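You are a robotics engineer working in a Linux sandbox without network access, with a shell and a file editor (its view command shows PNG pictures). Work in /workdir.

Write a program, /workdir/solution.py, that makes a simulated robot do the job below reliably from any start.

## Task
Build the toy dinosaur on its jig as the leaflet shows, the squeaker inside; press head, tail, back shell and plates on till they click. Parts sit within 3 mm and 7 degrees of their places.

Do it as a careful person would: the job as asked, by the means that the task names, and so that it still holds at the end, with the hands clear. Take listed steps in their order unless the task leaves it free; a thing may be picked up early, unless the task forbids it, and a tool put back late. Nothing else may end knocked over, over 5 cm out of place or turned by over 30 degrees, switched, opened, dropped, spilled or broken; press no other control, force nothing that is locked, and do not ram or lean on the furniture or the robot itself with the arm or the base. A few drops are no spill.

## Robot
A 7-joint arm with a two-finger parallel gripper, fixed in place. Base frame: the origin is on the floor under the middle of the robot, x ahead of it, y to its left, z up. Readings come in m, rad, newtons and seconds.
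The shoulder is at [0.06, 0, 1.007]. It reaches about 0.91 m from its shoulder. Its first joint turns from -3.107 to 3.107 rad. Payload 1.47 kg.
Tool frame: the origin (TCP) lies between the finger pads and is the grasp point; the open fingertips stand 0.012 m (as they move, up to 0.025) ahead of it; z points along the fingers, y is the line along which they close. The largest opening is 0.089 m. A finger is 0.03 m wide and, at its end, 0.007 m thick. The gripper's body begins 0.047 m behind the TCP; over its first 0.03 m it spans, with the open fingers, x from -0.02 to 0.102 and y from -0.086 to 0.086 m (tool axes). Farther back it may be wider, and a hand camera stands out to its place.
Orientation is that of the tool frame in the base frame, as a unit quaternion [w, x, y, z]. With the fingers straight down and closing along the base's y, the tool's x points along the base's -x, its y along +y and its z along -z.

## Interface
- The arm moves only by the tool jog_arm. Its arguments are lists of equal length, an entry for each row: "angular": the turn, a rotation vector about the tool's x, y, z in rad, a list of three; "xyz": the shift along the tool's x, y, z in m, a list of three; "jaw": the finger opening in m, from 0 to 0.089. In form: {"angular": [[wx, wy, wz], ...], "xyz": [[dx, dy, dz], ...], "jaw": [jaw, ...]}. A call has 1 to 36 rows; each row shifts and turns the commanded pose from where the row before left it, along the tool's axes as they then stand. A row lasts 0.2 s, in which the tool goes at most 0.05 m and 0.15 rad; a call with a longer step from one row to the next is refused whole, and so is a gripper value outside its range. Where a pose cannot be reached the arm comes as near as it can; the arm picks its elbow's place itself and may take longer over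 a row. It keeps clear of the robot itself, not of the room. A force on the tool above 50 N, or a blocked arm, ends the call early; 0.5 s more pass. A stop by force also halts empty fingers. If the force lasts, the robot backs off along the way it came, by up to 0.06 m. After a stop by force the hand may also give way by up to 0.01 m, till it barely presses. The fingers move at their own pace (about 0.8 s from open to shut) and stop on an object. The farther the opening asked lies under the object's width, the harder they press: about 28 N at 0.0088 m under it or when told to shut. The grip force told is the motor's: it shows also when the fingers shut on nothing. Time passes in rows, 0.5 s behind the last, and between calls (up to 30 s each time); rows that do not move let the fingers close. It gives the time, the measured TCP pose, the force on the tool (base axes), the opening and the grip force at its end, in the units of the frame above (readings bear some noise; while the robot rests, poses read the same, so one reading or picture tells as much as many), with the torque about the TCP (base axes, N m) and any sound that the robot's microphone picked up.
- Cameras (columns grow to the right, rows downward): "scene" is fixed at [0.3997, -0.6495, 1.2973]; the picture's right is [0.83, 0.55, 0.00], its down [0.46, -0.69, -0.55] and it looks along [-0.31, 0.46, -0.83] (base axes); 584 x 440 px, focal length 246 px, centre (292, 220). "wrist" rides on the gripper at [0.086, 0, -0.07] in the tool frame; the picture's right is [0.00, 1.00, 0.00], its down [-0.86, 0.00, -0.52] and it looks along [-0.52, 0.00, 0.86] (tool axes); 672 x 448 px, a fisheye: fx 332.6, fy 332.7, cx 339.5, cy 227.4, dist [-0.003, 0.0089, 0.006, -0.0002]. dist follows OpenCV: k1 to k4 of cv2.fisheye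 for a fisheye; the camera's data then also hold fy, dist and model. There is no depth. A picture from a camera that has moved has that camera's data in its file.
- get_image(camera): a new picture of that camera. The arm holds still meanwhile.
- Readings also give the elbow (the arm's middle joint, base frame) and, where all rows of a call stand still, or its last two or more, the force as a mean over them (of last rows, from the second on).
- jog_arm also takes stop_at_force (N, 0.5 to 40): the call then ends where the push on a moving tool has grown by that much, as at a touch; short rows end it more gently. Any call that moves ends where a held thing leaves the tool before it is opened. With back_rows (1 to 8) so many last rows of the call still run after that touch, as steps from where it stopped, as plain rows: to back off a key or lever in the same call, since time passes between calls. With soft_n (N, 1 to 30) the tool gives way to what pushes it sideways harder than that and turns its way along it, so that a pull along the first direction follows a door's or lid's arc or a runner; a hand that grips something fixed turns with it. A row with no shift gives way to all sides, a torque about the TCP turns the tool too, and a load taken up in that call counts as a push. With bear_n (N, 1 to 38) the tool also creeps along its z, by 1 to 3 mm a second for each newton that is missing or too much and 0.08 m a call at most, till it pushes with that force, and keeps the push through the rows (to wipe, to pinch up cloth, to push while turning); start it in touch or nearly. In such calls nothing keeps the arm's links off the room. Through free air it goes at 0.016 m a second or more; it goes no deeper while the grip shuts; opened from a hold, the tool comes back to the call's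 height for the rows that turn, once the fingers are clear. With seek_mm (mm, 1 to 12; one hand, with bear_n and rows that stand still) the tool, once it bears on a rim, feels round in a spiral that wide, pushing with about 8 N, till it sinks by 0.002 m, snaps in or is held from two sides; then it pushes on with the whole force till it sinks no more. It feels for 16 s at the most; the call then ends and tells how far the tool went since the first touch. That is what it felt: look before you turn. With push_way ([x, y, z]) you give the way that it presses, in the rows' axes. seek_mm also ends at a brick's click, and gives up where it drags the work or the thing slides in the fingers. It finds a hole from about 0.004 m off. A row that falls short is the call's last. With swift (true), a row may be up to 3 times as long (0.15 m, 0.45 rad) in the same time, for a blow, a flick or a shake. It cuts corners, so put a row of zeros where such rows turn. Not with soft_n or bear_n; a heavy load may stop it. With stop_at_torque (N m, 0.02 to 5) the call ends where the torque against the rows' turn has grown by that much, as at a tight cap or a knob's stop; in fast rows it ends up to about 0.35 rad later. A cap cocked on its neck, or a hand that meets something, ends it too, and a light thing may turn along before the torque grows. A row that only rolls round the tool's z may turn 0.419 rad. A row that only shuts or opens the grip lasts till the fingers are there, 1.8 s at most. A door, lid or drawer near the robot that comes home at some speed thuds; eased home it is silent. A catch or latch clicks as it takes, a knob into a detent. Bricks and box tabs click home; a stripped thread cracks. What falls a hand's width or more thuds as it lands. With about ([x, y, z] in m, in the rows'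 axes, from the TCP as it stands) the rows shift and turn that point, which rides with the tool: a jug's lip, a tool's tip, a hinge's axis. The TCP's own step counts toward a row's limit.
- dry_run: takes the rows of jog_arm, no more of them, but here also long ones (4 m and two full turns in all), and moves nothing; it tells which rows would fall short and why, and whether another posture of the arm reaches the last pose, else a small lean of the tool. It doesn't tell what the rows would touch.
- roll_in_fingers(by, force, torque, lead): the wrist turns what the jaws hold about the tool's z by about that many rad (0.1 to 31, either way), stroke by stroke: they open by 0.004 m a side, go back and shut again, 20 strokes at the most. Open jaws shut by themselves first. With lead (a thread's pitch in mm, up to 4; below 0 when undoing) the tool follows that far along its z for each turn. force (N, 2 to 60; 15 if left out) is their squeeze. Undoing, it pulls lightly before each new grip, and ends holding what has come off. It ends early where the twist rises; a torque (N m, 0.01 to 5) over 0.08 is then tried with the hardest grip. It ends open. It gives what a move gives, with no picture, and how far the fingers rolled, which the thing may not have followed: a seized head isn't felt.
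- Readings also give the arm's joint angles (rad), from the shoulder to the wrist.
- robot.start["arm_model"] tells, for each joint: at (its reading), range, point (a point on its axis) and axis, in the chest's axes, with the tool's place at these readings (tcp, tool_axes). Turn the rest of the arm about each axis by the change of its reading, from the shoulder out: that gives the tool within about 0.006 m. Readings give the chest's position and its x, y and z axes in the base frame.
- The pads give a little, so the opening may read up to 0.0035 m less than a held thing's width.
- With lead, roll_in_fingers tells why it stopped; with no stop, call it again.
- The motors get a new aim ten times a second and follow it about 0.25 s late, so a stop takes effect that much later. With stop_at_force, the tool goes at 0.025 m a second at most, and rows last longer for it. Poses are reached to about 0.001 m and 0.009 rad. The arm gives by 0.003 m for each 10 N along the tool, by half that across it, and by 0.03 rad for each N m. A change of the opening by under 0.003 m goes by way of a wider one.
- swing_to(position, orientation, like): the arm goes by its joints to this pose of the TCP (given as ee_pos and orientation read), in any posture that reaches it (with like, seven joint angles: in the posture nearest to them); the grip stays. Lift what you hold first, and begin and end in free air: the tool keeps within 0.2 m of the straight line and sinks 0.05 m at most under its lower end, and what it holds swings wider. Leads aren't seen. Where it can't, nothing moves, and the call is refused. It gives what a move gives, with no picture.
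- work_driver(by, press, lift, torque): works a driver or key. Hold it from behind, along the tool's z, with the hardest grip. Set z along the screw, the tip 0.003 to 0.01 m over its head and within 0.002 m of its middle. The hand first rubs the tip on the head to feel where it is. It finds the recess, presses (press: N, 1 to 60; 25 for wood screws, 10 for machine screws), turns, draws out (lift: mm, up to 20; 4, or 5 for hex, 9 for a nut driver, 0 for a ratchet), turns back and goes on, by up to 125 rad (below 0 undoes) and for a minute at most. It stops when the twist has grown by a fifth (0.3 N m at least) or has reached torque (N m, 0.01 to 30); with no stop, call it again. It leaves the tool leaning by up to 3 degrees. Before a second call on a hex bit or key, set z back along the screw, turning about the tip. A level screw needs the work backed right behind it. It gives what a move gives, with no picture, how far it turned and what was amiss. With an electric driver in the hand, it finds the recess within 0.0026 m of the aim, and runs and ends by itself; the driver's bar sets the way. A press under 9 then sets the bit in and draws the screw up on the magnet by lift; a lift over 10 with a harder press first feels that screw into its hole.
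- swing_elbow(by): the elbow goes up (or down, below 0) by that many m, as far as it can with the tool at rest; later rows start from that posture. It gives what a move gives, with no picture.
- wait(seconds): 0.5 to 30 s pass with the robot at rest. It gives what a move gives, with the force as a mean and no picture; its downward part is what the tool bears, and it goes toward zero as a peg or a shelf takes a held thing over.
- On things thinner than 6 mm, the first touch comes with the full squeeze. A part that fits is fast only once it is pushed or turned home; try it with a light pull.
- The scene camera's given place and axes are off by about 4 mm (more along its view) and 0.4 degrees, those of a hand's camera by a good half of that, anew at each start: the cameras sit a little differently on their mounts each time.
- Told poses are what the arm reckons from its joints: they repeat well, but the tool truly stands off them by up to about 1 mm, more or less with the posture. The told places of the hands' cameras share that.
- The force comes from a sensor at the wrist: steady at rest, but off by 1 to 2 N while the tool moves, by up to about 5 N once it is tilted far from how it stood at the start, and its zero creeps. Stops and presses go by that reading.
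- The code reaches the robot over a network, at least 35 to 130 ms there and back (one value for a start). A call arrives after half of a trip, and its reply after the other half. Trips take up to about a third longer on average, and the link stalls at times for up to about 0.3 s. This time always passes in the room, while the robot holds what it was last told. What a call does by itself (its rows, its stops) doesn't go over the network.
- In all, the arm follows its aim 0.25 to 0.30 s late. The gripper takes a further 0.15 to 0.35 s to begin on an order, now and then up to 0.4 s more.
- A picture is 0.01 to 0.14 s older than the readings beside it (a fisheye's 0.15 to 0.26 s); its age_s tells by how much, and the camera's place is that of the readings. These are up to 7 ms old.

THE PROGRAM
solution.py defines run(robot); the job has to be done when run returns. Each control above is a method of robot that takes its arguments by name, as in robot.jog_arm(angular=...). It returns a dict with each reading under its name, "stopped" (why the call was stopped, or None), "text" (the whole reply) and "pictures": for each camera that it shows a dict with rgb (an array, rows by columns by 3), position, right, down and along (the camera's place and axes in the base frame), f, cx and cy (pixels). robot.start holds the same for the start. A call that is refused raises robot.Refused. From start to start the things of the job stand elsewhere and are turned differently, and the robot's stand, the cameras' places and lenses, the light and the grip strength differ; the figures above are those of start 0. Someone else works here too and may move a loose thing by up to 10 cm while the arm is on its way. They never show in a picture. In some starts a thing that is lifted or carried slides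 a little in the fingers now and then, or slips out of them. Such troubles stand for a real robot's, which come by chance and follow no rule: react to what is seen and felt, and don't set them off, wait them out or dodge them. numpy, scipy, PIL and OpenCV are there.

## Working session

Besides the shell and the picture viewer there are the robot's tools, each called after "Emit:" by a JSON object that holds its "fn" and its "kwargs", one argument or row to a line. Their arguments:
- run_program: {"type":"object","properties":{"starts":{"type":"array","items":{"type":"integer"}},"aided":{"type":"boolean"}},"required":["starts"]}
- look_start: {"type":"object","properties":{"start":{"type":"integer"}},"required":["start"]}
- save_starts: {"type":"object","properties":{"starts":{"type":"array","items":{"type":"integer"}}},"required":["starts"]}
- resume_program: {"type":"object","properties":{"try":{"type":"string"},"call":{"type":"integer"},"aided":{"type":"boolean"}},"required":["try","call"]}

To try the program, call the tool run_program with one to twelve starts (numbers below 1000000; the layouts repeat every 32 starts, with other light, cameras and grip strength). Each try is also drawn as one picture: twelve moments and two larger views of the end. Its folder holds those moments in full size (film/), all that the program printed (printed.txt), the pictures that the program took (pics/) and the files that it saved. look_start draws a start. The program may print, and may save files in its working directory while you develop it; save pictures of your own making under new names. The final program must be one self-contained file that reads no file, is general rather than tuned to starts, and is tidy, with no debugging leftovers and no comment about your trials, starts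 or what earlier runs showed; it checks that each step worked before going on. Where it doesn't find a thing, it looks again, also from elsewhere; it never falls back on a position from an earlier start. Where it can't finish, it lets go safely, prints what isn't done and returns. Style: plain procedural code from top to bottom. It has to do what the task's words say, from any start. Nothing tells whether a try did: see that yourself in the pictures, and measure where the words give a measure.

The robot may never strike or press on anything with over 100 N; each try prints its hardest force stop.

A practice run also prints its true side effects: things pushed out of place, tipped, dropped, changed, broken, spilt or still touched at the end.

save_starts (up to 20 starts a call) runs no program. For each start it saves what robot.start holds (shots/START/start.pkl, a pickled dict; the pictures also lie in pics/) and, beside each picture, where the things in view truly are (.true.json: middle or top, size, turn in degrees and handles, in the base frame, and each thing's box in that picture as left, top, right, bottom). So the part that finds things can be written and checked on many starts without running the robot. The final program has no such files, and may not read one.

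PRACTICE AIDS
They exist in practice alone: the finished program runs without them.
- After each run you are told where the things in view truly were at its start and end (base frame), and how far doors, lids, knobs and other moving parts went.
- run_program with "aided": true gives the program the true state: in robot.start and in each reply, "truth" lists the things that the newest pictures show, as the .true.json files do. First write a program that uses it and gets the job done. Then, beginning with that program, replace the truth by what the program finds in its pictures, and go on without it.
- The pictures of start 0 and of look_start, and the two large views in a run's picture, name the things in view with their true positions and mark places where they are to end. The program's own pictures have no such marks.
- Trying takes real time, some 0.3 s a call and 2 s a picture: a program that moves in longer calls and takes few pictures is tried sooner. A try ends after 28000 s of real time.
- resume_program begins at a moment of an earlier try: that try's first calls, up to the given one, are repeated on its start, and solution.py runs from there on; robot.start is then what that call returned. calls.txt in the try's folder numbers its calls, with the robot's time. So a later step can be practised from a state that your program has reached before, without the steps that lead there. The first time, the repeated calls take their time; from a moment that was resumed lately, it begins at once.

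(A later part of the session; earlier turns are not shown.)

```bash
cd /workdir && cat src/c_vision.py src/d_arm.py
```

```text
# ---------------------------------------------------------------- pictures

def project(view, points):
    """Pixels of points given in the fisheye camera's own frame."""
    radial = np.hypot(points[..., 0], points[..., 1]) + 1e-12
    t = np.arctan2(radial, points[..., 2])
    k = view["dist"]
    bent = t * (1 + t ** 2 * (k[0] + t ** 2 * (k[1] + t ** 2 * (k[2] + t ** 2 * k[3]))))
    return points[..., :2] * (bent / radial)[..., None] * view["focal"] + view["centre"]


def camera_of(view):
    return view["told"] @ state["mount_fix"]


def pixels(view, points):
    return project(view, carry(inverse(camera_of(view)), points))


def sight_lines(view, uv):
    """Base-frame directions of the rays through these pixels."""
    xy = (np.asarray(uv, float) - view["centre"]) / view["focal"]
    bent = np.linalg.norm(xy, axis=-1, keepdims=True) + 1e-12
    k, t = view["dist"], bent
    for _ in range(6):
        t = bent / (1 + t ** 2 * (k[0] + t ** 2 * (k[1] + t ** 2 * (k[2] + t ** 2 * k[3]))))
    return np.concatenate([xy / bent * np.sin(t), np.cos(t)], -1) @ camera_of(view)[:3, :3].T


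def at_height(view, uv, z):
    rays, eye = sight_lines(view, uv), camera_of(view)[:3, 3]
    return eye + rays * ((z - eye[2]) / np.minimum(rays[..., 2:], -1e-3))


def sample(image, uv):
    flat = np.asarray(uv, np.float32).reshape(-1, 2)
    padded = np.zeros((-(-len(flat) // 256) * 256 + 256, 2), np.float32)
    padded[:len(flat)] = flat
    values = cv2.remap(image, padded.reshape(-1, 256, 2), None, cv2.INTER_LINEAR)
    return values.reshape((-1,) + image.shape[2:])[:len(flat)].reshape(uv.shape[:-1] + image.shape[2:])


def ramp(x, low, high):
    return np.clip((x - low) / (high - low), 0, 1).astype(np.float32)


def log_colours(rgb, blur):
    logs = np.log(cv2.GaussianBlur(rgb.astype(np.float32), (0, 0), blur) + 6)
    return logs[..., 0] - logs[..., 1], logs[..., 2] - logs[..., 1], logs[..., 1]


def mat_colour(rgb):
    """The commonest greenish colour of a picture: that of the table mat."""
    red, blue, level = log_colours(rgb, 2.0)
    green = (red + blue < -0.22) & (red < -0.03) & (blue < 0.03) & (level > 3.9)
    if green.mean() < 0.03:
        return None
    counts, a, b = np.histogram2d(red[green], blue[green], 50, [[-0.9, 0.1], [-0.9, 0.1]])
    i, j = np.unravel_index(cv2.GaussianBlur(counts, (0, 0), 1.0).argmax(), counts.shape)
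    near = green & (np.hypot(red - a[i] - 0.01, blue - b[j] - 0.01) < 0.06)
    return np.array([np.median(red[near]), np.median(blue[near]), np.median(level[near])])


def against_mat(rgb, mat):
    """Each pixel's log colour less that of the mat around it, which follows the light across the picture."""
    logs = np.dstack(log_colours(rgb, 0.8))
    small = cv2.resize(logs, None, fx=0.25, fy=0.25, interpolation=cv2.INTER_AREA)
    field = np.zeros_like(small) + np.float32(mat)
    for _ in range(4):
        weight = (ramp(-np.linalg.norm((small - field)[..., :2], axis=2), -0.09, -0.04) * ramp(small[..., 2], 3.3, 3.8))[..., None]
        near, far = ([cv2.GaussianBlur(image, (0, 0), blur) for image in (weight * small, weight[..., 0])] for blur in (8, 25))
        field = (near[0] + 0.1 * far[0] + 1e-3 * np.float32(mat)) / (near[1] + 0.1 * far[1] + 1e-3)[..., None]
    return (logs - cv2.resize(field, logs.shape[1::-1])).transpose(2, 0, 1)


def colour_maps(rgb, mat):
    """How much each pixel looks like each material."""
    red, blue, level = against_mat(rgb, mat)
    lit, neutral = ramp(level, -1.7, -1.2), ramp(red + 0.5 * blue, 0.11, 0.16) * ramp(-red, -0.5, -0.38)
    yellow = ramp(-blue, 0.12, 0.28) * ramp(red, 0.08, 0.18) * ramp(-red - 0.9 * blue, -0.35, -0.15)
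    orange = ramp(cv2.GaussianBlur(yellow * ramp(red + 0.05 * blue, 0.24, 0.29), (0, 0), 1.5), 0.15, 0.4)
    teal = ramp(blue - 0.2 * red, 0.04, 0.1) * ramp(-red - blue, -0.26, -0.19) * lit
    return {
        "red": ramp(red, 0.45, 0.75) * ramp(red + 0.9 * blue, 0.2, 0.4),
        "teal": teal,
        "yellow": yellow,
        "black": np.maximum(ramp(-level, 0.35, 0.7) * ramp(-red, -0.45, -0.3) * (1 - teal), orange),
        "pale": neutral * ramp(level, -0.6, -0.3) * ramp(blue, -0.3, -0.15),
        "cream": neutral * ramp(-blue, -0.045, -0.01) * ramp(blue, -0.25, -0.15) * ramp(level, -0.7, -0.4),
        "mat": ramp(-np.hypot(red, blue), -0.1, -0.05) * lit,
    }


def open_pixels(view):
    """1 where the picture shows the room, 0 on the hand and outside the lens's circle."""
    height, width = view["rgb"].shape[:2]
    mask = np.zeros((height, width), np.uint8)
    cv2.circle(mask, tuple(int(c) for c in view["centre"]), int(1.03 * view["focal"][0]), 1, -1)
    cv2.rectangle(mask, (0, 0), (width - 1, height - 1), 0, 3)
    for low, high in hand_boxes(view["gap"], 1 * MM if state["calibrated"] else 3.5 * MM)[:SEEN_BOXES]:
        steps = np.stack(np.meshgrid(*np.linspace(low, high, 4).T), -1).reshape(-1, 3)
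        for side in (1, -1):
            uv = pixels(view, carry(view["tool"], steps * [1, side, 1]))
            cv2.fillConvexPoly(mask, cv2.convexHull(uv.astype(np.int32)), 0)
    return mask.astype(np.float32)


def told_camera(picture):
    axes = np.column_stack([picture["right"], picture["down"], picture["along"]])
    return pose(picture["position"], Rotation.from_matrix(axes).as_matrix())


def make_view(picture, tool, gap):
    rgb = picture["rgb"]
    view = {"told": told_camera(picture), "tool": tool, "gap": gap,
            "focal": np.array([picture["f"], picture["fy"]]), "dist": picture["dist"],
            "centre": np.array([picture["cx"], picture["cy"]]), "rgb": rgb}
    seen = mat_colour(rgb)
    if seen is not None and (state.get("mat") is None or np.linalg.norm(seen[:2] - state["mat"][:2]) < 0.1):
        view["mat"] = seen
    else:
        view["mat"] = state["mat"]
    view["maps"] = colour_maps(rgb, view["mat"])
    smooth = cv2.GaussianBlur(rgb.astype(np.float32), (0, 0), 0.6)
    luma = smooth @ np.float32([0.3, 0.59, 0.11])
    view["tones"] = np.dstack([luma, 1.5 * (smooth[..., 0] - luma), 1.5 * (smooth[..., 2] - luma)])
    view["redness"], _, view["level"] = log_colours(rgb, 0.6)
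    view["open"] = open_pixels(view)
    return view


# ---------------------------------------------------------------- fitting shapes to the edges in pictures

def hidden(points, eye, triangles, slack=0.8 * MM):
    """Which points have one of the triangles between them and the eye."""
    a, b, c = (triangles - eye).transpose(1, 0, 2)
    planes = np.stack([np.cross(b, c), np.cross(c, a), np.cross(a, b)])
    volume = np.einsum("ij,ij->i", a, planes[0])
    facing = volume < -1e-14
    planes = (planes[:, facing] / volume[facing, None]).astype(np.float32)
    rays = (points - eye).astype(np.float32)
    u, v, w = planes @ rays.T
    nearer = u + v + w > 1 + slack / np.linalg.norm(rays, axis=1)
    return ((np.minimum(np.minimum(u, v), w) > 1e-6) & nearer).any(0)


def behind_hand(view, points):
    into = inverse(view["tool"])
    eye = carry(into, camera_of(view)[:3, 3])
    rays = carry(into, points) - eye
    rays[:, 1] = np.abs(rays[:, 1] + eye[1]) - np.sign(rays[:, 1] + eye[1]) * eye[1]
    eyes = np.tile(eye, (len(rays), 1))
    eyes[:, 1] *= np.sign(carry(into, points)[:, 1])
    boxes = hand_boxes(view["gap"], 0.7 * MM if state["calibrated"] else 3.5 * MM)[:SEEN_BOXES]
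    crossings = (boxes[:, :, None] - eyes) / np.where(np.abs(rays) < 1e-9, 1e-9, rays)
    enter, leave = crossings.min(1).max(2), crossings.max(1).min(2)
    return ((enter < leave) & (enter < 1) & (leave > 0)).any(0)


def contour(shape, T, view, screens=(), spacing=2.5, most=450):
    """Points along the visible edges of a shape, with their pixels and outward normals in the picture."""
    eye = carry(inverse(T), camera_of(view)[:3, 3])
    ends = shape["points"][shape["edges"]]
    facing = np.einsum("ijk,ik->ij", shape["sides"], unit(eye - ends.mean(1)))
    outline = facing[:, 0] * facing[:, 1] < 0
    index = np.flatnonzero(outline | (shape["sharp"] & (facing.max(1) > 0.15)))
    uv = pixels(view, carry(T, ends[index]))
    run = np.concatenate([[0], np.cumsum(np.minimum(np.linalg.norm(uv[:, 1] - uv[:, 0], axis=1), 400))])
    marks = np.arange(spacing / 2, run[-1], max(spacing, run[-1] / most))
    slot = np.searchsorted(run, marks) - 1
    edge, share = index[slot], (marks - run[slot]) / (run[slot + 1] - run[slot])
    points = ends[edge, 0] + share[:, None] * (ends[edge, 1] - ends[edge, 0])
    along = unit(ends[edge, 1] - ends[edge, 0])
    out = unit(np.cross(along, points - eye))
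    out *= np.where(np.einsum("ij,ij->i", out, shape["sides"][edge].sum(1)) < 0, -1, 1)[:, None]
    placed = carry(T, points)
    uv = pixels(view, placed)
    normal = unit(pixels(view, carry(T, points + 1e-4 * along)) - uv)[:, ::-1] * [1, -1]
    aside = pixels(view, carry(T, points + 1e-4 * out)) - uv
    normal *= np.where(np.einsum("ij,ij->i", normal, aside) < 0, -1, 1)[:, None]
    size = np.array(view["rgb"].shape[1::-1])
    keep = np.all((uv > 6) & (uv < size - 7), 1) & (np.linalg.norm(uv - view["centre"], axis=1) < view["focal"][0])
    keep[keep] = ~behind_hand(view, placed[keep])
    keep[keep] = ~hidden(points[keep] + 0.1 * MM * out[keep], eye, shape["triangles"])
    for other, other_T in screens:
        into = inverse(other_T)
        from_eye, middle = carry(into @ T, eye), other["middle"]
        seen = carry(into, placed)
        near = keep & (np.linalg.norm(np.cross(unit(seen - from_eye), middle - from_eye), axis=1) < other["radius"])
        if near.any():
            keep[near] = ~hidden(seen[near], from_eye, other["triangles"], 0.3 * MM)
    return {"points": placed[keep], "uv": uv[keep], "normal": normal[keep], "outline": outline[edge[keep]],
            "colour": shape["colour"], "length": keep.sum() * max(spacing, run[-1] / most)}


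def edge_scores(view, line, reach):
    """How well each step along each contour point's normal looks like the shape's edge."""
    steps = np.arange(-reach - 3, reach + 3.01, 0.5)
    spots = line["uv"][:, None] + steps[:, None] * line["normal"][:, None]
    tangent = (line["normal"][:, ::-1] * [1, -1])[:, None]
    tones = sum(sample(view["tones"], spots + k * tangent) for k in (-1, 0, 1)) / 3
    slope = np.linalg.norm(tones[:, 2:] - tones[:, :-2], axis=2)[:, 5:-5]
    scaled = slope / (tones[:, 6:-6, 0] + 40)
    score = scaled ** 2 / (scaled ** 2 + 0.035 ** 2)
    if line["colour"] in ("teal", "red"):
        match = sample(view["maps"][line["colour"]], spots)
        inner, outer = (match[:, :-12] + match[:, 2:-10]) / 2, (match[:, 12:] + match[:, 10:-2]) / 2
        score = score * np.where(line["outline"][:, None], (0.3 + 0.7 * inner) * (1 - 0.5 * outer), 0.8)
    return steps[6:-6], slope, score


def match_edges(view, line, width):
    """For each contour point, how far along its normal the likeliest edge lies, and a weight."""
    steps, slope, score = edge_scores(view, line, np.ceil(2.2 * width + 1))
    peak = (slope[:, 1:-1] >= slope[:, :-2]) & (slope[:, 1:-1] > slope[:, 2:])
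    liking = peak * score[:, 1:-1] * np.exp(-0.5 * (steps[1:-1] / width) ** 2)
    best, rows = liking.argmax(1) + 1, np.arange(len(slope))
    a, b, c = slope[rows, best - 1], slope[rows, best], slope[rows, best + 1]
    offset = steps[best] + 0.25 * np.clip((c - a) / np.maximum(2 * b - a - c, 1e-6), -1, 1)
    return offset, score[rows, best] * (liking.max(1) > 0)


def pixel_rates(view, line, pivot):
    """How the contour points move along their normals for shifts along, and turns about, the pivot frame's axes."""
    by_place = np.column_stack([np.einsum("ij,ij->i", pixels(view, line["points"] + 1e-5 * axis) - line["uv"], line["normal"])
                                for axis in np.eye(3)]) / 1e-5
    by_turn = np.cross(line["points"] - pivot[:3, 3], by_place)
    return np.hstack([by_place @ pivot[:3, :3], by_turn @ pivot[:3, :3]])


def nudge(pivot, x):
    """The base-frame motion that shifts by x[:3] and turns by x[3:] in the pivot frame."""
    return pivot @ pose(x[:3], turn(x[3:6])) @ inverse(pivot)


def fit(members, views, spread, axes=np.eye(3), widths=(4, 2.5, 1.5, 1, 1), screens=(), start=None, calibrate=False):
    """Moves a rigid group of (shape, pose) onto the edges in the views.

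    spread is the doubt in the given pose: three shifts and three turns along the axes. Each view may be off by a
    little on its own; with calibrate the camera's mount is corrected too. Returns the motion and the share of the
    contour that lies on an edge.
    """
    pivot = pose(carry(members[0][1], members[0][0]["middle"]), axes)
    doubt = np.concatenate([spread, MOUNT_DOUBT if calibrate else np.full(6, 1e-9), np.full(3 * len(views), VIEW_DOUBT)])
    x, mount, quality = np.zeros(len(doubt)), state["mount_fix"], 0.0
    if start is not None:
        begun = inverse(pivot) @ start @ pivot
        x[:6] = np.concatenate([begun[:3, 3], turn_vector(begun)])
    for width in widths:
        rates, offsets, weights, shares = [], [], [], []
        for k, view in enumerate(views):
            motion = shifted(nudge(pivot, x), x[12 + 3 * k:15 + 3 * k])
            placed = [(shape, motion @ T) for shape, T in members]
            lines = [contour(shape, T, view, placed[:i] + placed[i + 1:] + list(screens)) for i, (shape, T) in enumerate(placed)]
            count = sum(len(line["uv"]) for line in lines)
            for line in (line for line in lines if len(line["uv"])):
                offset, weight = match_edges(view, line, width)
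                rate = np.zeros((len(offset), len(x)))
                rate[:, :6] = pixel_rates(view, line, pose(carry(motion, pivot[:3, 3]), axes))
                rate[:, 12 + 3 * k:15 + 3 * k] = rate[:, :3] @ axes.T
                if calibrate:
                    rate[:, 6:12] = -pixel_rates(view, line, camera_of(view))
                rates.append(rate)
                offsets.append(offset)
                weights.append(weight)
                shares.append(np.full(len(offset), min(1, 40 / count)))
        if sum(map(len, offsets)) < 12:
            return np.eye(4), 0.0
        rate, offset, weight, share = (np.concatenate(v) for v in (rates, offsets, weights, shares))
        step, scaled = np.zeros(len(x)), rate * doubt
        for _ in range(5):
            miss = offset - rate @ step
            trust = weight * share / (1 + (miss / (0.45 * width)) ** 2) / (0.15 + 0.1 * width) ** 2
            step = doubt * np.linalg.solve(scaled.T @ (scaled * trust[:, None]) + np.eye(len(x)),
                                           scaled.T @ (trust * offset) - x / doubt)
        x += step
        quality = np.mean(ramp(weight, 0.1, 0.35) * np.exp(-0.5 * ((offset - rate @ step) / 0.7) ** 2))
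        if calibrate:
            state["mount_fix"] = mount @ pose(x[6:9], turn(x[9:12]))
    return nudge(pivot, x), quality


# ---------------------------------------------------------------- the arm's and the hand's shape

def tip_reach(gap):
    """How far the fingertips stand ahead of the TCP at this opening."""
    return np.sqrt(0.055 ** 2 - (gap / 2 - 0.009) ** 2) - 0.0297


def hand_boxes(gap, grow=0.0):
    """Boxes (lowest and highest corner, tool frame) round the half of the hand with y above 0."""
    y, z = gap / 2 / MM, tip_reach(gap) / MM
    boxes = np.array([
        [(-15, y, z - 40), (15, y + 7, z)],
        [(-11, y + 7, z - 42), (11, y + 14, z - 7)],
        [(-15, y + 2, z - 56), (15, y + 19, z - 38)],
        [(-11, y + 12, z - 70), (11, y + 35, z - 47)],
        [(-15, min(y + 2, y / 2 + 8), -60), (15, max(y + 14, 26), z - 50)],
        [(-20, -1, -77), (20, 52, -47)],
        [(-31, -1, -105), (31, 54, -77)],
        [(-39, -1, -150), (39, 54, -105)],
        [(-14, 40, -100), (14, y + 42, z - 55)],
        [(70, -1, -102), (114, 18, -60)],
        [(30, -1, -140), (100, 8, -85)],
        [(-47, -1, -300), (47, 58, -150)]]) * MM
    return boxes + grow * np.array([[-1], [1]])


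def arm_at(joints):
    """The tool's pose, the elbow and the wrist for these joint angles."""
    model = state["arm"]
    T, places = pose(state["chest"]), []
    for angle, point, axis in zip(joints - model["at"], model["point"], model["axis"]):
        places.append(carry(T, point))
        R = turn(unit(axis) * angle)
        T = T @ pose(point - R @ point, R)
    return T @ pose(model["tcp"], model["tool_axes"].T), places[3], places[5]


def postures(T):
    """The elbow-up postures that reach a tool pose, each as joint angles, elbow, wrist and the reach to spare."""
    x, y, z = T[:3, :3].T
    angles = np.arange(-3.05, 3.06, 0.1)

    def solve(roll):
        offset = np.cos(roll)[:, None] * x - np.sin(roll)[:, None] * y
        wrist = T[:3, 3] - HAND_LENGTH * z - WRIST_OFFSET * offset - state["shoulder"]
        span = np.linalg.norm(wrist, axis=1)
        rise, out = np.arcsin(wrist[:, 2] / span), unit(wrist * [1, 1, 0])
        upper = rise + np.arccos(np.clip((UPPER_ARM ** 2 + span ** 2 - FOREARM ** 2) / (2 * UPPER_ARM * span), -1, 1))
        fore = rise - np.arccos(np.clip((FOREARM ** 2 + span ** 2 - UPPER_ARM ** 2) / (2 * FOREARM * span), -1, 1)) - FOREARM_BEND
        return wrist, span, out, upper, fore, np.cos(fore)[:, None] * out + np.sin(fore)[:, None] * UP, offset

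    *_, forearm, offset = solve(angles)
    skew = np.einsum("ij,ij->i", forearm, np.cross(z, offset))
    at = np.flatnonzero(skew[:-1] * skew[1:] < 0)
    rolls = angles[at] + 0.1 * skew[at] / (skew[at] - skew[at + 1])
    found = []
    for roll, wrist, span, out, upper, fore, forearm, offset in zip(rolls, *solve(rolls)):
        level, hinge = np.cross(UP, out), np.cross(offset, z)
        lift = np.pi / 2 - upper - UPPER_ARM_BEND
        joints = np.array([np.arctan2(out[1], out[0]), lift, 0, np.pi / 2 - lift - fore,
                           np.arctan2(np.cross(level, hinge) @ forearm, level @ hinge),
                           np.arctan2(forearm @ offset, forearm @ z), roll])
        low, high = state["arm"]["range"].T
        if span < UPPER_ARM + FOREARM and np.all((joints > low + 0.05) & (joints < high - 0.05)):
            elbow = state["shoulder"] + UPPER_ARM * (np.cos(upper) * out + np.sin(upper) * UP)
            found.append({"joints": joints, "elbow": elbow, "wrist": wrist + state["shoulder"], "spare": UPPER_ARM + FOREARM - span})
    return found
```

```bash
cd /workdir && cat src/e_room.py src/f_motion.py src/g_survey.py
```

```text
# ---------------------------------------------------------------- the room: what is where, and what is free

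def new_thing(kind, T, quality=1.0):
    return {"kind": kind, "shape": state["shapes"][kind], "T": T, "quality": quality, "built": False, "sure": False}


def things(*kinds, but=()):
    return [thing for thing in state["things"]
            if (not kinds or thing["kind"] in kinds) and not any(thing is other for other in but)]


def members(group):
    return [(thing["shape"], thing["T"]) for thing in group]


def middle_of(thing):
    return carry(thing["T"], thing["shape"]["middle"])


def floor_under(points):
    """The height of the flat top (table, jig, tray or board) under each point."""
    heights = np.full(len(points), state["table_height"])
    for thing in things(*FLAT_TOPS):
        local = carry(inverse(thing["T"]), points) / MM
        for a, b, y, top in FLAT_TOPS[thing["kind"]]:
            inside = (np.abs(local[:, 0]) < a) & (np.abs(local[:, 1] - y) < b)
            heights[inside] = np.maximum(heights[inside], thing["T"][2, 3] + top * MM)
    return heights


def beyond_table(points):
    """How far each point lies past the table's far edge or its sides, where walls may stand."""
    local = carry(inverse(state["table"]), points)
    return np.maximum(local[:, 0] - state["table_size"][0], np.abs(local[:, 1]) - state["table_size"][1])


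def map_points(cell=CELL, count=MAP_CELLS, middle=(0, 0), z=0.0):
    steps = (np.arange(count) - count / 2 + 0.5) * cell
    x, y = np.meshgrid(steps + middle[0], steps + middle[1], indexing="ij")
    return np.dstack([x, y, np.full_like(x, z)])


def map_cells(points):
    return tuple(np.clip(points[:, :2] / CELL + MAP_CELLS / 2, 0, MAP_CELLS - 1).astype(int).T)


def skyline(but=()):
    """A map of the heights that the arm has to stay above while it travels."""
    heights = state["walls"].copy()
    for thing in things(but=but):
        points = carry(thing["T"], thing["shape"]["skin"])
        np.maximum.at(heights, map_cells(points), points[:, 2].astype(np.float32))
    return cv2.dilate(heights, cv2.getStructuringElement(cv2.MORPH_ELLIPSE, (7, 7))) + 0.015


def hand_cloud(gap):
    """Points all over the hand and what it holds, in the tool frame."""
    points = np.vstack([np.stack(np.meshgrid(*[np.linspace(a, b, int((b - a) / 0.025) + 2) for a, b in zip(low, high)]), -1).reshape(-1, 3)
                        for low, high in hand_boxes(gap)])
    return np.vstack([points, points * [1, -1, 1]])


def arm_cloud(T, elbow, wrist):
    """Points round the forearm and the wrist."""
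    spine = np.vstack([np.linspace(elbow, wrist, 10), np.linspace(wrist, T[:3, 3] - HAND_LENGTH * T[:3, 2], 3)])
    rays = unit(np.array([(x, y, z) for x in (-1, 0, 1) for y in (-1, 0, 1) for z in (-1, 0)], float))
    return (spine[:, None] + 0.065 * rays).reshape(-1, 3)


def headroom(sky, cloud, T, elbow, wrist):
    """How far the hand's points and the arm stay above the skyline."""
    points = np.vstack([carry(T, cloud), arm_cloud(T, elbow, wrist)])
    return np.min(points[:, 2] - sky[map_cells(points)])


def surroundings(point, but=()):
    """The surface points of all things near a point, each with the extra distance to keep from it."""
    clouds = [np.zeros((0, 4))]
    for thing in things(but=but):
        if np.linalg.norm(middle_of(thing) - point) < thing["shape"]["radius"] + 0.35:
            points = carry(thing["T"], thing["shape"]["skin"])
            clouds.append(np.column_stack([points, np.full(len(points), 0.008 if thing["kind"] == "leaflet" else 0.0)]))
    cloud = np.vstack(clouds)
    low = (cloud[:, 2] < point[2] - 0.06) | ((cloud[:, 2] < point[2]) & (np.linalg.norm(cloud[:, :3] - point, axis=1) > 0.2))
    return cloud[~low]


def box_distances(points, boxes):
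    """Signed distances (boxes by points) of tool-frame points from the hand's boxes and their mirror images."""
    points = np.column_stack([points[:, 0], np.abs(points[:, 1]), points[:, 2]]).astype(np.float32)
    outside = np.maximum(boxes[:, :1].astype(np.float32) - points, points - boxes[:, 1:].astype(np.float32))
    return np.linalg.norm(np.maximum(outside, 0), axis=2) + np.minimum(outside.max(2), 0)


def clearance(T, gap, cloud):
    """The least distance between the hand and the surroundings; the parts behind the fingers count as larger."""
    boxes = hand_boxes(gap)
    extra = np.where(np.arange(len(boxes)) < 2, 0.0, 0.003)
    corners = np.stack([boxes[:, [i, j, k], [0, 1, 2]] for i in (0, 1) for j in (0, 1) for k in (0, 1)], 1).reshape(-1, 3)
    corners = carry(T, np.vstack([corners, corners * [1, -1, 1]]))
    least = np.min(corners[:, 2] - floor_under(corners) - np.tile(np.repeat(extra, 8), 2))
    local = carry(inverse(T), cloud[:, :3])
    for group in (slice(0, 3), slice(3, None)):
        low, high = boxes[group, 0].min(0) - 0.015, boxes[group, 1].max(0) + 0.015
        near = np.all((local < high) & (local > [low[0], -high[1], low[2]]), 1)
        if near.any():
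            least = min(least, np.min(box_distances(local[near], boxes[group]) - extra[group, None] - cloud[near, 3]))
    return least


# ---------------------------------------------------------------- moving

def note(reply):
    w, x, y, z = reply["orientation"]
    state["tool"] = pose(reply["ee_pos"], Rotation.from_quat([x, y, z, w]).as_matrix())
    state["gap"], state["joints"] = reply["finger_gap"], np.array(reply["joint angles"])
    return reply


def between(a, b, share):
    return pose(a[:3, 3] + share * (b[:3, 3] - a[:3, 3]), a[:3, :3] @ turn(share * turn_vector(inverse(a) @ b)))


def jog(poses, **options):
    """Leads the tool through these poses, a row for each."""
    steps = [inverse(a) @ b for a, b in zip([state["tool"]] + poses, poses)]
    return note(state["robot"].jog_arm(angular=[turn_vector(step).tolist() for step in steps],
                                       xyz=[step[:3, 3].tolist() for step in steps],
                                       jaw=[float(state["jaw"])] * len(steps), **options))


def slide(T, stride=0.025, rest=0, **options):
    """Takes the tool straight to a pose, at most a stride in each row."""
    start = state["tool"]
    far, wide = np.linalg.norm(T[:3, 3] - start[:3, 3]), np.linalg.norm(turn_vector(inverse(start) @ T))
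    rows = int(np.clip(np.ceil(max(far / stride, wide / 0.08)), 1, 36 - rest))
    return jog([between(start, T, (i + 1) / rows) for i in range(rows)] + [T] * rest, **options)


def set_jaw(opening):
    state["jaw"] = np.clip(opening, 0, WIDE_OPEN)
    return jog([state["tool"]])


def swing(T, joints):
    """Goes to a pose by the joints or, where the robot refuses that, by rows along the same way."""
    x, y, z, w = Rotation.from_matrix(T[:3, :3]).as_quat().tolist()
    try:
        reply = note(state["robot"].swing_to(position=T[:3, 3].tolist(), orientation=[w, x, y, z], like=joints.tolist()))
    except state["robot"].Refused:
        rows = int(np.abs(joints - state["joints"]).sum() / 0.05) + 2
        way = [arm_at(passing)[0] for passing in np.linspace(state["joints"], joints, rows)[1:]] + [T]
        for first in range(0, len(way), 36):
            reply = jog(way[first:first + 36])
            if reply["stopped"]:
                break
    return not reply["stopped"] and miss(T) < 0.004


def miss(T):
    """How far the tool is from a pose, a radian counting as 0.1 m."""
    return np.linalg.norm(state["tool"][:3, 3] - T[:3, 3]) + 0.1 * np.linalg.norm(turn_vector(inverse(state["tool"]) @ T))


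def take_view():
    note(state["robot"].wait(seconds=0.5))
    return make_view(state["robot"].get_image(camera="wrist")["pictures"]["wrist"], state["tool"], state["gap"])


def downward(azimuth):
    """The tool's axes with the fingers straight down and the camera toward this azimuth."""
    return turn(UP * azimuth) @ np.diag([1.0, -1.0, -1.0])


def bearing(point):
    return np.arctan2(point[1] - state["shoulder"][1], point[0] - state["shoulder"][0])


def aimed_at(point, distance, R):
    """The tool pose with these axes whose camera looks at the point from this far."""
    camera = pose(R=R) @ state["mount"]
    return pose(point - distance * camera[:3, 2] - camera[:3, 3], R)


def posture_cost(posture):
    """Larger for postures near full reach, near a joint's end or with the wrist straight or over."""
    joints = posture["joints"]
    return (2 * ramp(-posture["spare"], -0.02, -0.002) + 2 * ramp(abs(joints[6]), 2.5, 3.0)
            + 2 * ramp(-abs(joints[5]), -0.35, -0.1) * ramp(abs(np.sin(joints[4])), 0.05, 0.3) + ramp(abs(joints[4]), 1.2, 2.5)
            + ramp(-joints[1], 0.55, 0.9))


def nearest_posture(T, joints):
    return min(postures(T), key=lambda posture: np.abs(posture["joints"] - joints).sum(), default=None)


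def carried_cloud():
    cloud, held = hand_cloud(state["gap"]), state["held"]
    return cloud if held is None else np.vstack([cloud, carry(held["in_hand"], held["shape"]["skin"][::4])])


def way_is_free(sky, cloud, a, b):
    for joints in np.linspace(a, b, int(np.abs(b - a).max() / 0.04) + 2):
        T, elbow, wrist = arm_at(joints)
        if headroom(sky, cloud, T, elbow, wrist) < -0.003 or np.linalg.norm((T[:3, 3] - state["shoulder"])[:2]) < 0.17:
            return False
    return True


def route(sky, cloud, start, goal):
    """The lowest free way from one posture to another, as the postures to pass; None if there is none."""
    def raised(joints, lift, reach):
        T = arm_at(joints)[0]
        out = (T[:3, 3] - state["shoulder"]) * [1, 1, 0]
        for inward in np.linalg.norm(out) - min(reach, np.linalg.norm(out)) + np.array([0, 0.02, 0.05, 0.1]):
            posture = nearest_posture(shifted(T, lift * UP - inward * unit(out)), joints)
            if posture:
                return posture["joints"]
        return joints

    if way_is_free(sky, cloud, start, goal):
        return [goal]
    for lift, reach in ((0.03, 1), (0.06, 1), (0.05, 0.6), (0.1, 1), (0.1, 0.5), (0.16, 1), (0.16, 0.42), (0.3, 0.4)):
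        a, b = raised(start, lift, reach), raised(goal, lift, reach)
        for stops in ([a, goal], [b, goal], [a, b, goal]):
            if all(way_is_free(sky, cloud, *leg) for leg in zip([start] + stops, stops)):
                return stops
    return None


def travel(T, joints):
    """Takes the tool through free air to a pose in a given posture. Tells whether it got there."""
    sky, cloud = skyline(but=[state["held"]]), carried_cloud()
    lack = -headroom(sky, cloud, *arm_at(state["joints"]))
    if lack > 0.002:
        slide(shifted(state["tool"], UP * min(lack + 0.004, 0.12)))
    stops = route(sky, cloud, state["joints"], joints)
    for stop in stops or []:
        pieces = int(np.abs(stop - state["joints"])[:6].max() / 1.1) + 1
        for passing in np.linspace(state["joints"], stop, pieces + 1)[1:]:
            if not swing(T if np.allclose(passing, joints) else arm_at(passing)[0], passing):
                return False
    return stops is not None


def look_at(point, earlier=(), distance=0.2, tilts=(0, 0.35, 0.7, 0.95), azimuth=None):
    """Takes a picture of a point from a free place nearby, from another side than the earlier views saw it."""
    sky, cloud, out = skyline(but=[state["held"]]), carried_cloud(), bearing(point)
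    screens = [carry(thing["T"], thing["shape"]["triangles"]) for thing in things("leaflet")]
    options = []
    for tilt in tilts:
        for side in out + 0.5 * np.arange(-5, 6):
            R = turn(tilt * np.array([np.sin(out), -np.cos(out), 0])) @ downward(side)
            along = R @ state["mount"][:3, 2]
            alike = sum(6 * ramp(-np.arccos(np.clip(along @ unit(point - camera_of(view)[:3, 3]), -1, 1)), -0.6, 0) for view in earlier)
            aside = 0 if azimuth is None else 2 * abs(wrap(side - azimuth))
            for farther in (0, 0.04, 0.09) if along[2] < -0.6 else ():
                T = aimed_at(point, distance + farther, R)
                options += [(alike + aside + 2 * abs(tilt) + 30 * farther + posture_cost(posture)
                             + 0.4 * np.abs(posture["joints"] - state["joints"]).max(), T, posture) for posture in postures(T)]
    tries = 0
    for cost, T, posture in sorted(options, key=lambda option: option[0]):
        eye = carry(T, state["mount"][:3, 3])
        if headroom(sky, cloud, T, posture["elbow"], posture["wrist"]) > 0 and not any(hidden(point[None], eye, screen)[0] for screen in screens):
            if travel(T, posture["joints"]):
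                return take_view()
            tries += 1
            if tries == 6:
                break
    return None


# ---------------------------------------------------------------- finding the table and the big things on it

def seen_from_above(views, images, grid):
    """Each view's image laid onto a grid of points, and where the view shows those points."""
    places = [pixels(view, grid) for view in views]
    shown = np.array([sample(view["open"], uv) > 0.99 for view, uv in zip(views, places)], np.float32)
    return np.array([sample(image, uv) for image, uv in zip(images, places)]) * shown, shown


def colour_from_above(views, colour, grid):
    layers, shown = seen_from_above(views, [view["maps"][colour] for view in views], grid)
    return layers.sum(0) / np.maximum(shown.sum(0), 1)


def find_table(views):
    """Fits a rectangle to the mat; its x points away from the robot."""
    grid = map_points(z=state["table_height"])
    mat = (colour_from_above(views, "mat", grid) > 0.5).astype(np.uint8)
    count, labels = cv2.connectedComponents(cv2.morphologyEx(mat, cv2.MORPH_OPEN, np.ones((7, 7))))
    if count < 2:
        return False
    sizes = np.bincount(labels.ravel())[1:]
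    points = grid[np.isin(labels, 1 + np.flatnonzero(sizes > 0.15 * sizes.max()))]
    (x, y), size, angle = cv2.minAreaRect(points[:, :2].astype(np.float32))
    yaw = np.radians(angle) + (np.pi / 2 if size[0] > size[1] else 0)
    yaw += np.pi if np.cos(yaw - bearing((x, y))) < 0 else 0
    state.update(table=flat_pose(x, y, state["table_height"], yaw), table_size=np.sort(size) / 2)
    walled = beyond_table(grid.reshape(-1, 3)).reshape(grid.shape[:2]) > -0.005
    state["walls"] = np.where(walled, 3.0, state["table_height"]).astype(np.float32)
    return True


def on_table(points):
    return np.all(np.abs(carry(inverse(state["table"]), points)[..., :2]) < state["table_size"] - 0.02, -1)


def turned_grid(reach, cell, yaw):
    """The coordinates (mm) of a square of cells, in axes that are turned by yaw."""
    return (map_points(cell, 2 * int(reach / cell) + 1) @ turn(UP * yaw) / MM).transpose(2, 0, 1)[:2]


def correlate(layer, kernel):
    return cv2.filter2D(layer, -1, kernel.astype(np.float32), borderType=cv2.BORDER_CONSTANT)


def match_footprint(kind, views):
    """Where on the table a big thing's footprint fits best."""
    grid = map_points(CELL, 290, state["table"][:2, 3], state["table_height"] + (0 if kind == "leaflet" else 0.01))
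    bare = floor_under(grid.reshape(-1, 3)).reshape(grid.shape[:2]) == state["table_height"]
    layers = {colour: colour_from_above(views, colour, grid) * (on_table(grid) & bare) for colour, _, _ in FOOTPRINTS[kind]}
    best = (0, None)
    for yaw in np.radians(np.arange(0, 360 if kind == "leaflet" else 180, 3)):
        x, y = turned_grid(1.2 * MM * max(outer[0] for _, outer, _ in FOOTPRINTS[kind]) + 0.01, CELL, yaw)
        score = 1
        for colour, *oblongs in FOOTPRINTS[kind]:
            outer, inner = (ramp(np.minimum(a - np.abs(x), b - np.abs(y - middle)), -2.5, 2.5) * (a > 0) for a, b, middle in oblongs)
            score = score * correlate(layers[colour], outer * (1 - inner) / np.sum(outer * (1 - inner)))
        if score.max() > best[0]:
            place = grid.reshape(-1, 3)[score.argmax()]
            best = (score.max(), flat_pose(place[0], place[1], state["table_height"], yaw))
    return best


def fit_flat(kind, T, views, doubt=0.006):
    """Fits a thing that stands flat on the table. Returns its pose and the fit's quality."""
    shape = state["shapes"][kind]
    motion, quality = fit([(shape, T)], views, [doubt, doubt, 1e-4, 1e-4, 1e-4, 8 * doubt])
    return motion @ T, quality


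def reversed_ends(kind, T):
    """The pose in which a part looks nearly the same but has its mark at the other end."""
    if kind in ROUND:
        return T @ pose(2 * state["shapes"][kind]["middle"], turn([np.pi, 0, 0]))
    return T @ flat_pose(0, 0, 0, np.pi)


def mark_seen(kind, T, views):
    """Above 0 where the views show the mark at its place, below 0 where they show that place plain."""
    place, radius, image = MARKS[kind]
    disc = np.array([(x, y, 0) for x in range(-4, 5) for y in range(-4, 5) if x * x + y * y <= 17])
    spots, votes = carry(T, (place + disc * radius / 4) * MM), [0.0]
    for view in views:
        eye, uv = camera_of(view)[:3, 3], pixels(view, spots)
        facing = unit(eye - spots.mean(0)) @ T[:3, 2]
        free = (sample(view["open"], uv) > 0.99) & ~hidden(spots + 2 * MM * T[:3, 2], eye, carry(T, state["shapes"][kind]["triangles"]))
        if facing > 0.25 and free.mean() > 0.7:
            low, high = np.percentile(sample(view[image], uv)[free], (8, 92))
            votes.append(min(2 * facing, 1) * np.clip((high - low) / MARK_CONTRAST - 1, -1, 1))
    return sum(votes)


def right_way_round(kind, T, views):
    """The pose with the mark at the end where it shows, and how sure that is."""
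    vote = mark_seen(kind, T, views) - mark_seen(kind, reversed_ends(kind, T), views)
    return (T if vote >= 0 else reversed_ends(kind, T)), abs(vote)


def find_big_things(views):
    """Finds the leaflet, the tray, the parts board and the jig."""
    state["things"] = things(but=things(*FOOTPRINTS))
    for kind in FOOTPRINTS:
        score, T = match_footprint(kind, views)
        if score > 0.45:
            fits = [fit_flat(kind, T @ flat_pose(0, 0, 0, yaw), views) for yaw in ((0, np.pi) if kind == "board" else (0,))]
            T, quality = max(fits, key=lambda found: found[1])
            state["things"].append(new_thing(kind, right_way_round(kind, T, views)[0] if kind == "jig" else T, quality))


def overlook(azimuth, tilt):
    """The tool's pose and posture for a view over the table from high up, near the robot."""
    out = np.array([np.cos(azimuth), np.sin(azimuth), 0])
    place = state["shoulder"] + 0.42 * out + UP * (0.36 - SHOULDER_HEIGHT)
    T = pose(place, turn(tilt * np.cross(out, UP)) @ downward(azimuth))
    return T, min(postures(T), key=lambda posture: abs(posture["joints"][4]))["joints"]


def overview():
    """Pictures of the whole table, taken from above everything on it."""
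    slide(shifted(state["tool"], UP * max(0.0, state["table_height"] + 0.36 - state["tool"][2, 3])))
    swing(*overlook(0.6 * bearing(state["tool"][:3, 3]), 0.75))
    views = [take_view()]
    find_table(views)
    middle = bearing(state["table"][:3, 3])
    way = 1 if bearing(state["tool"][:3, 3]) < middle else -1
    for offset, tilt in ((-0.85, 0.65), (-0.3, 0.85), (0.3, 0.5), (0.85, 0.7)):
        swing(*overlook(middle + way * offset, tilt))
        views.append(take_view())
    find_table(views)
    return views


def calibrate(views):
    """Corrects the camera's mount, and the jig's pose with it, from views of the jig from several sides."""
    jig = things("jig")[0]
    for widths in ((9, 6, 4, 3, 2), (2, 1.5, 1, 1)):
        motion, jig["quality"] = fit(members([jig]), views, [0.006, 0.006, 0.001, 1e-4, 1e-4, 0.03], widths=widths, calibrate=True)
        jig["T"] = motion @ jig["T"]
    state["calibrated"] = jig["quality"] > 0.55
    return state["calibrated"]
```

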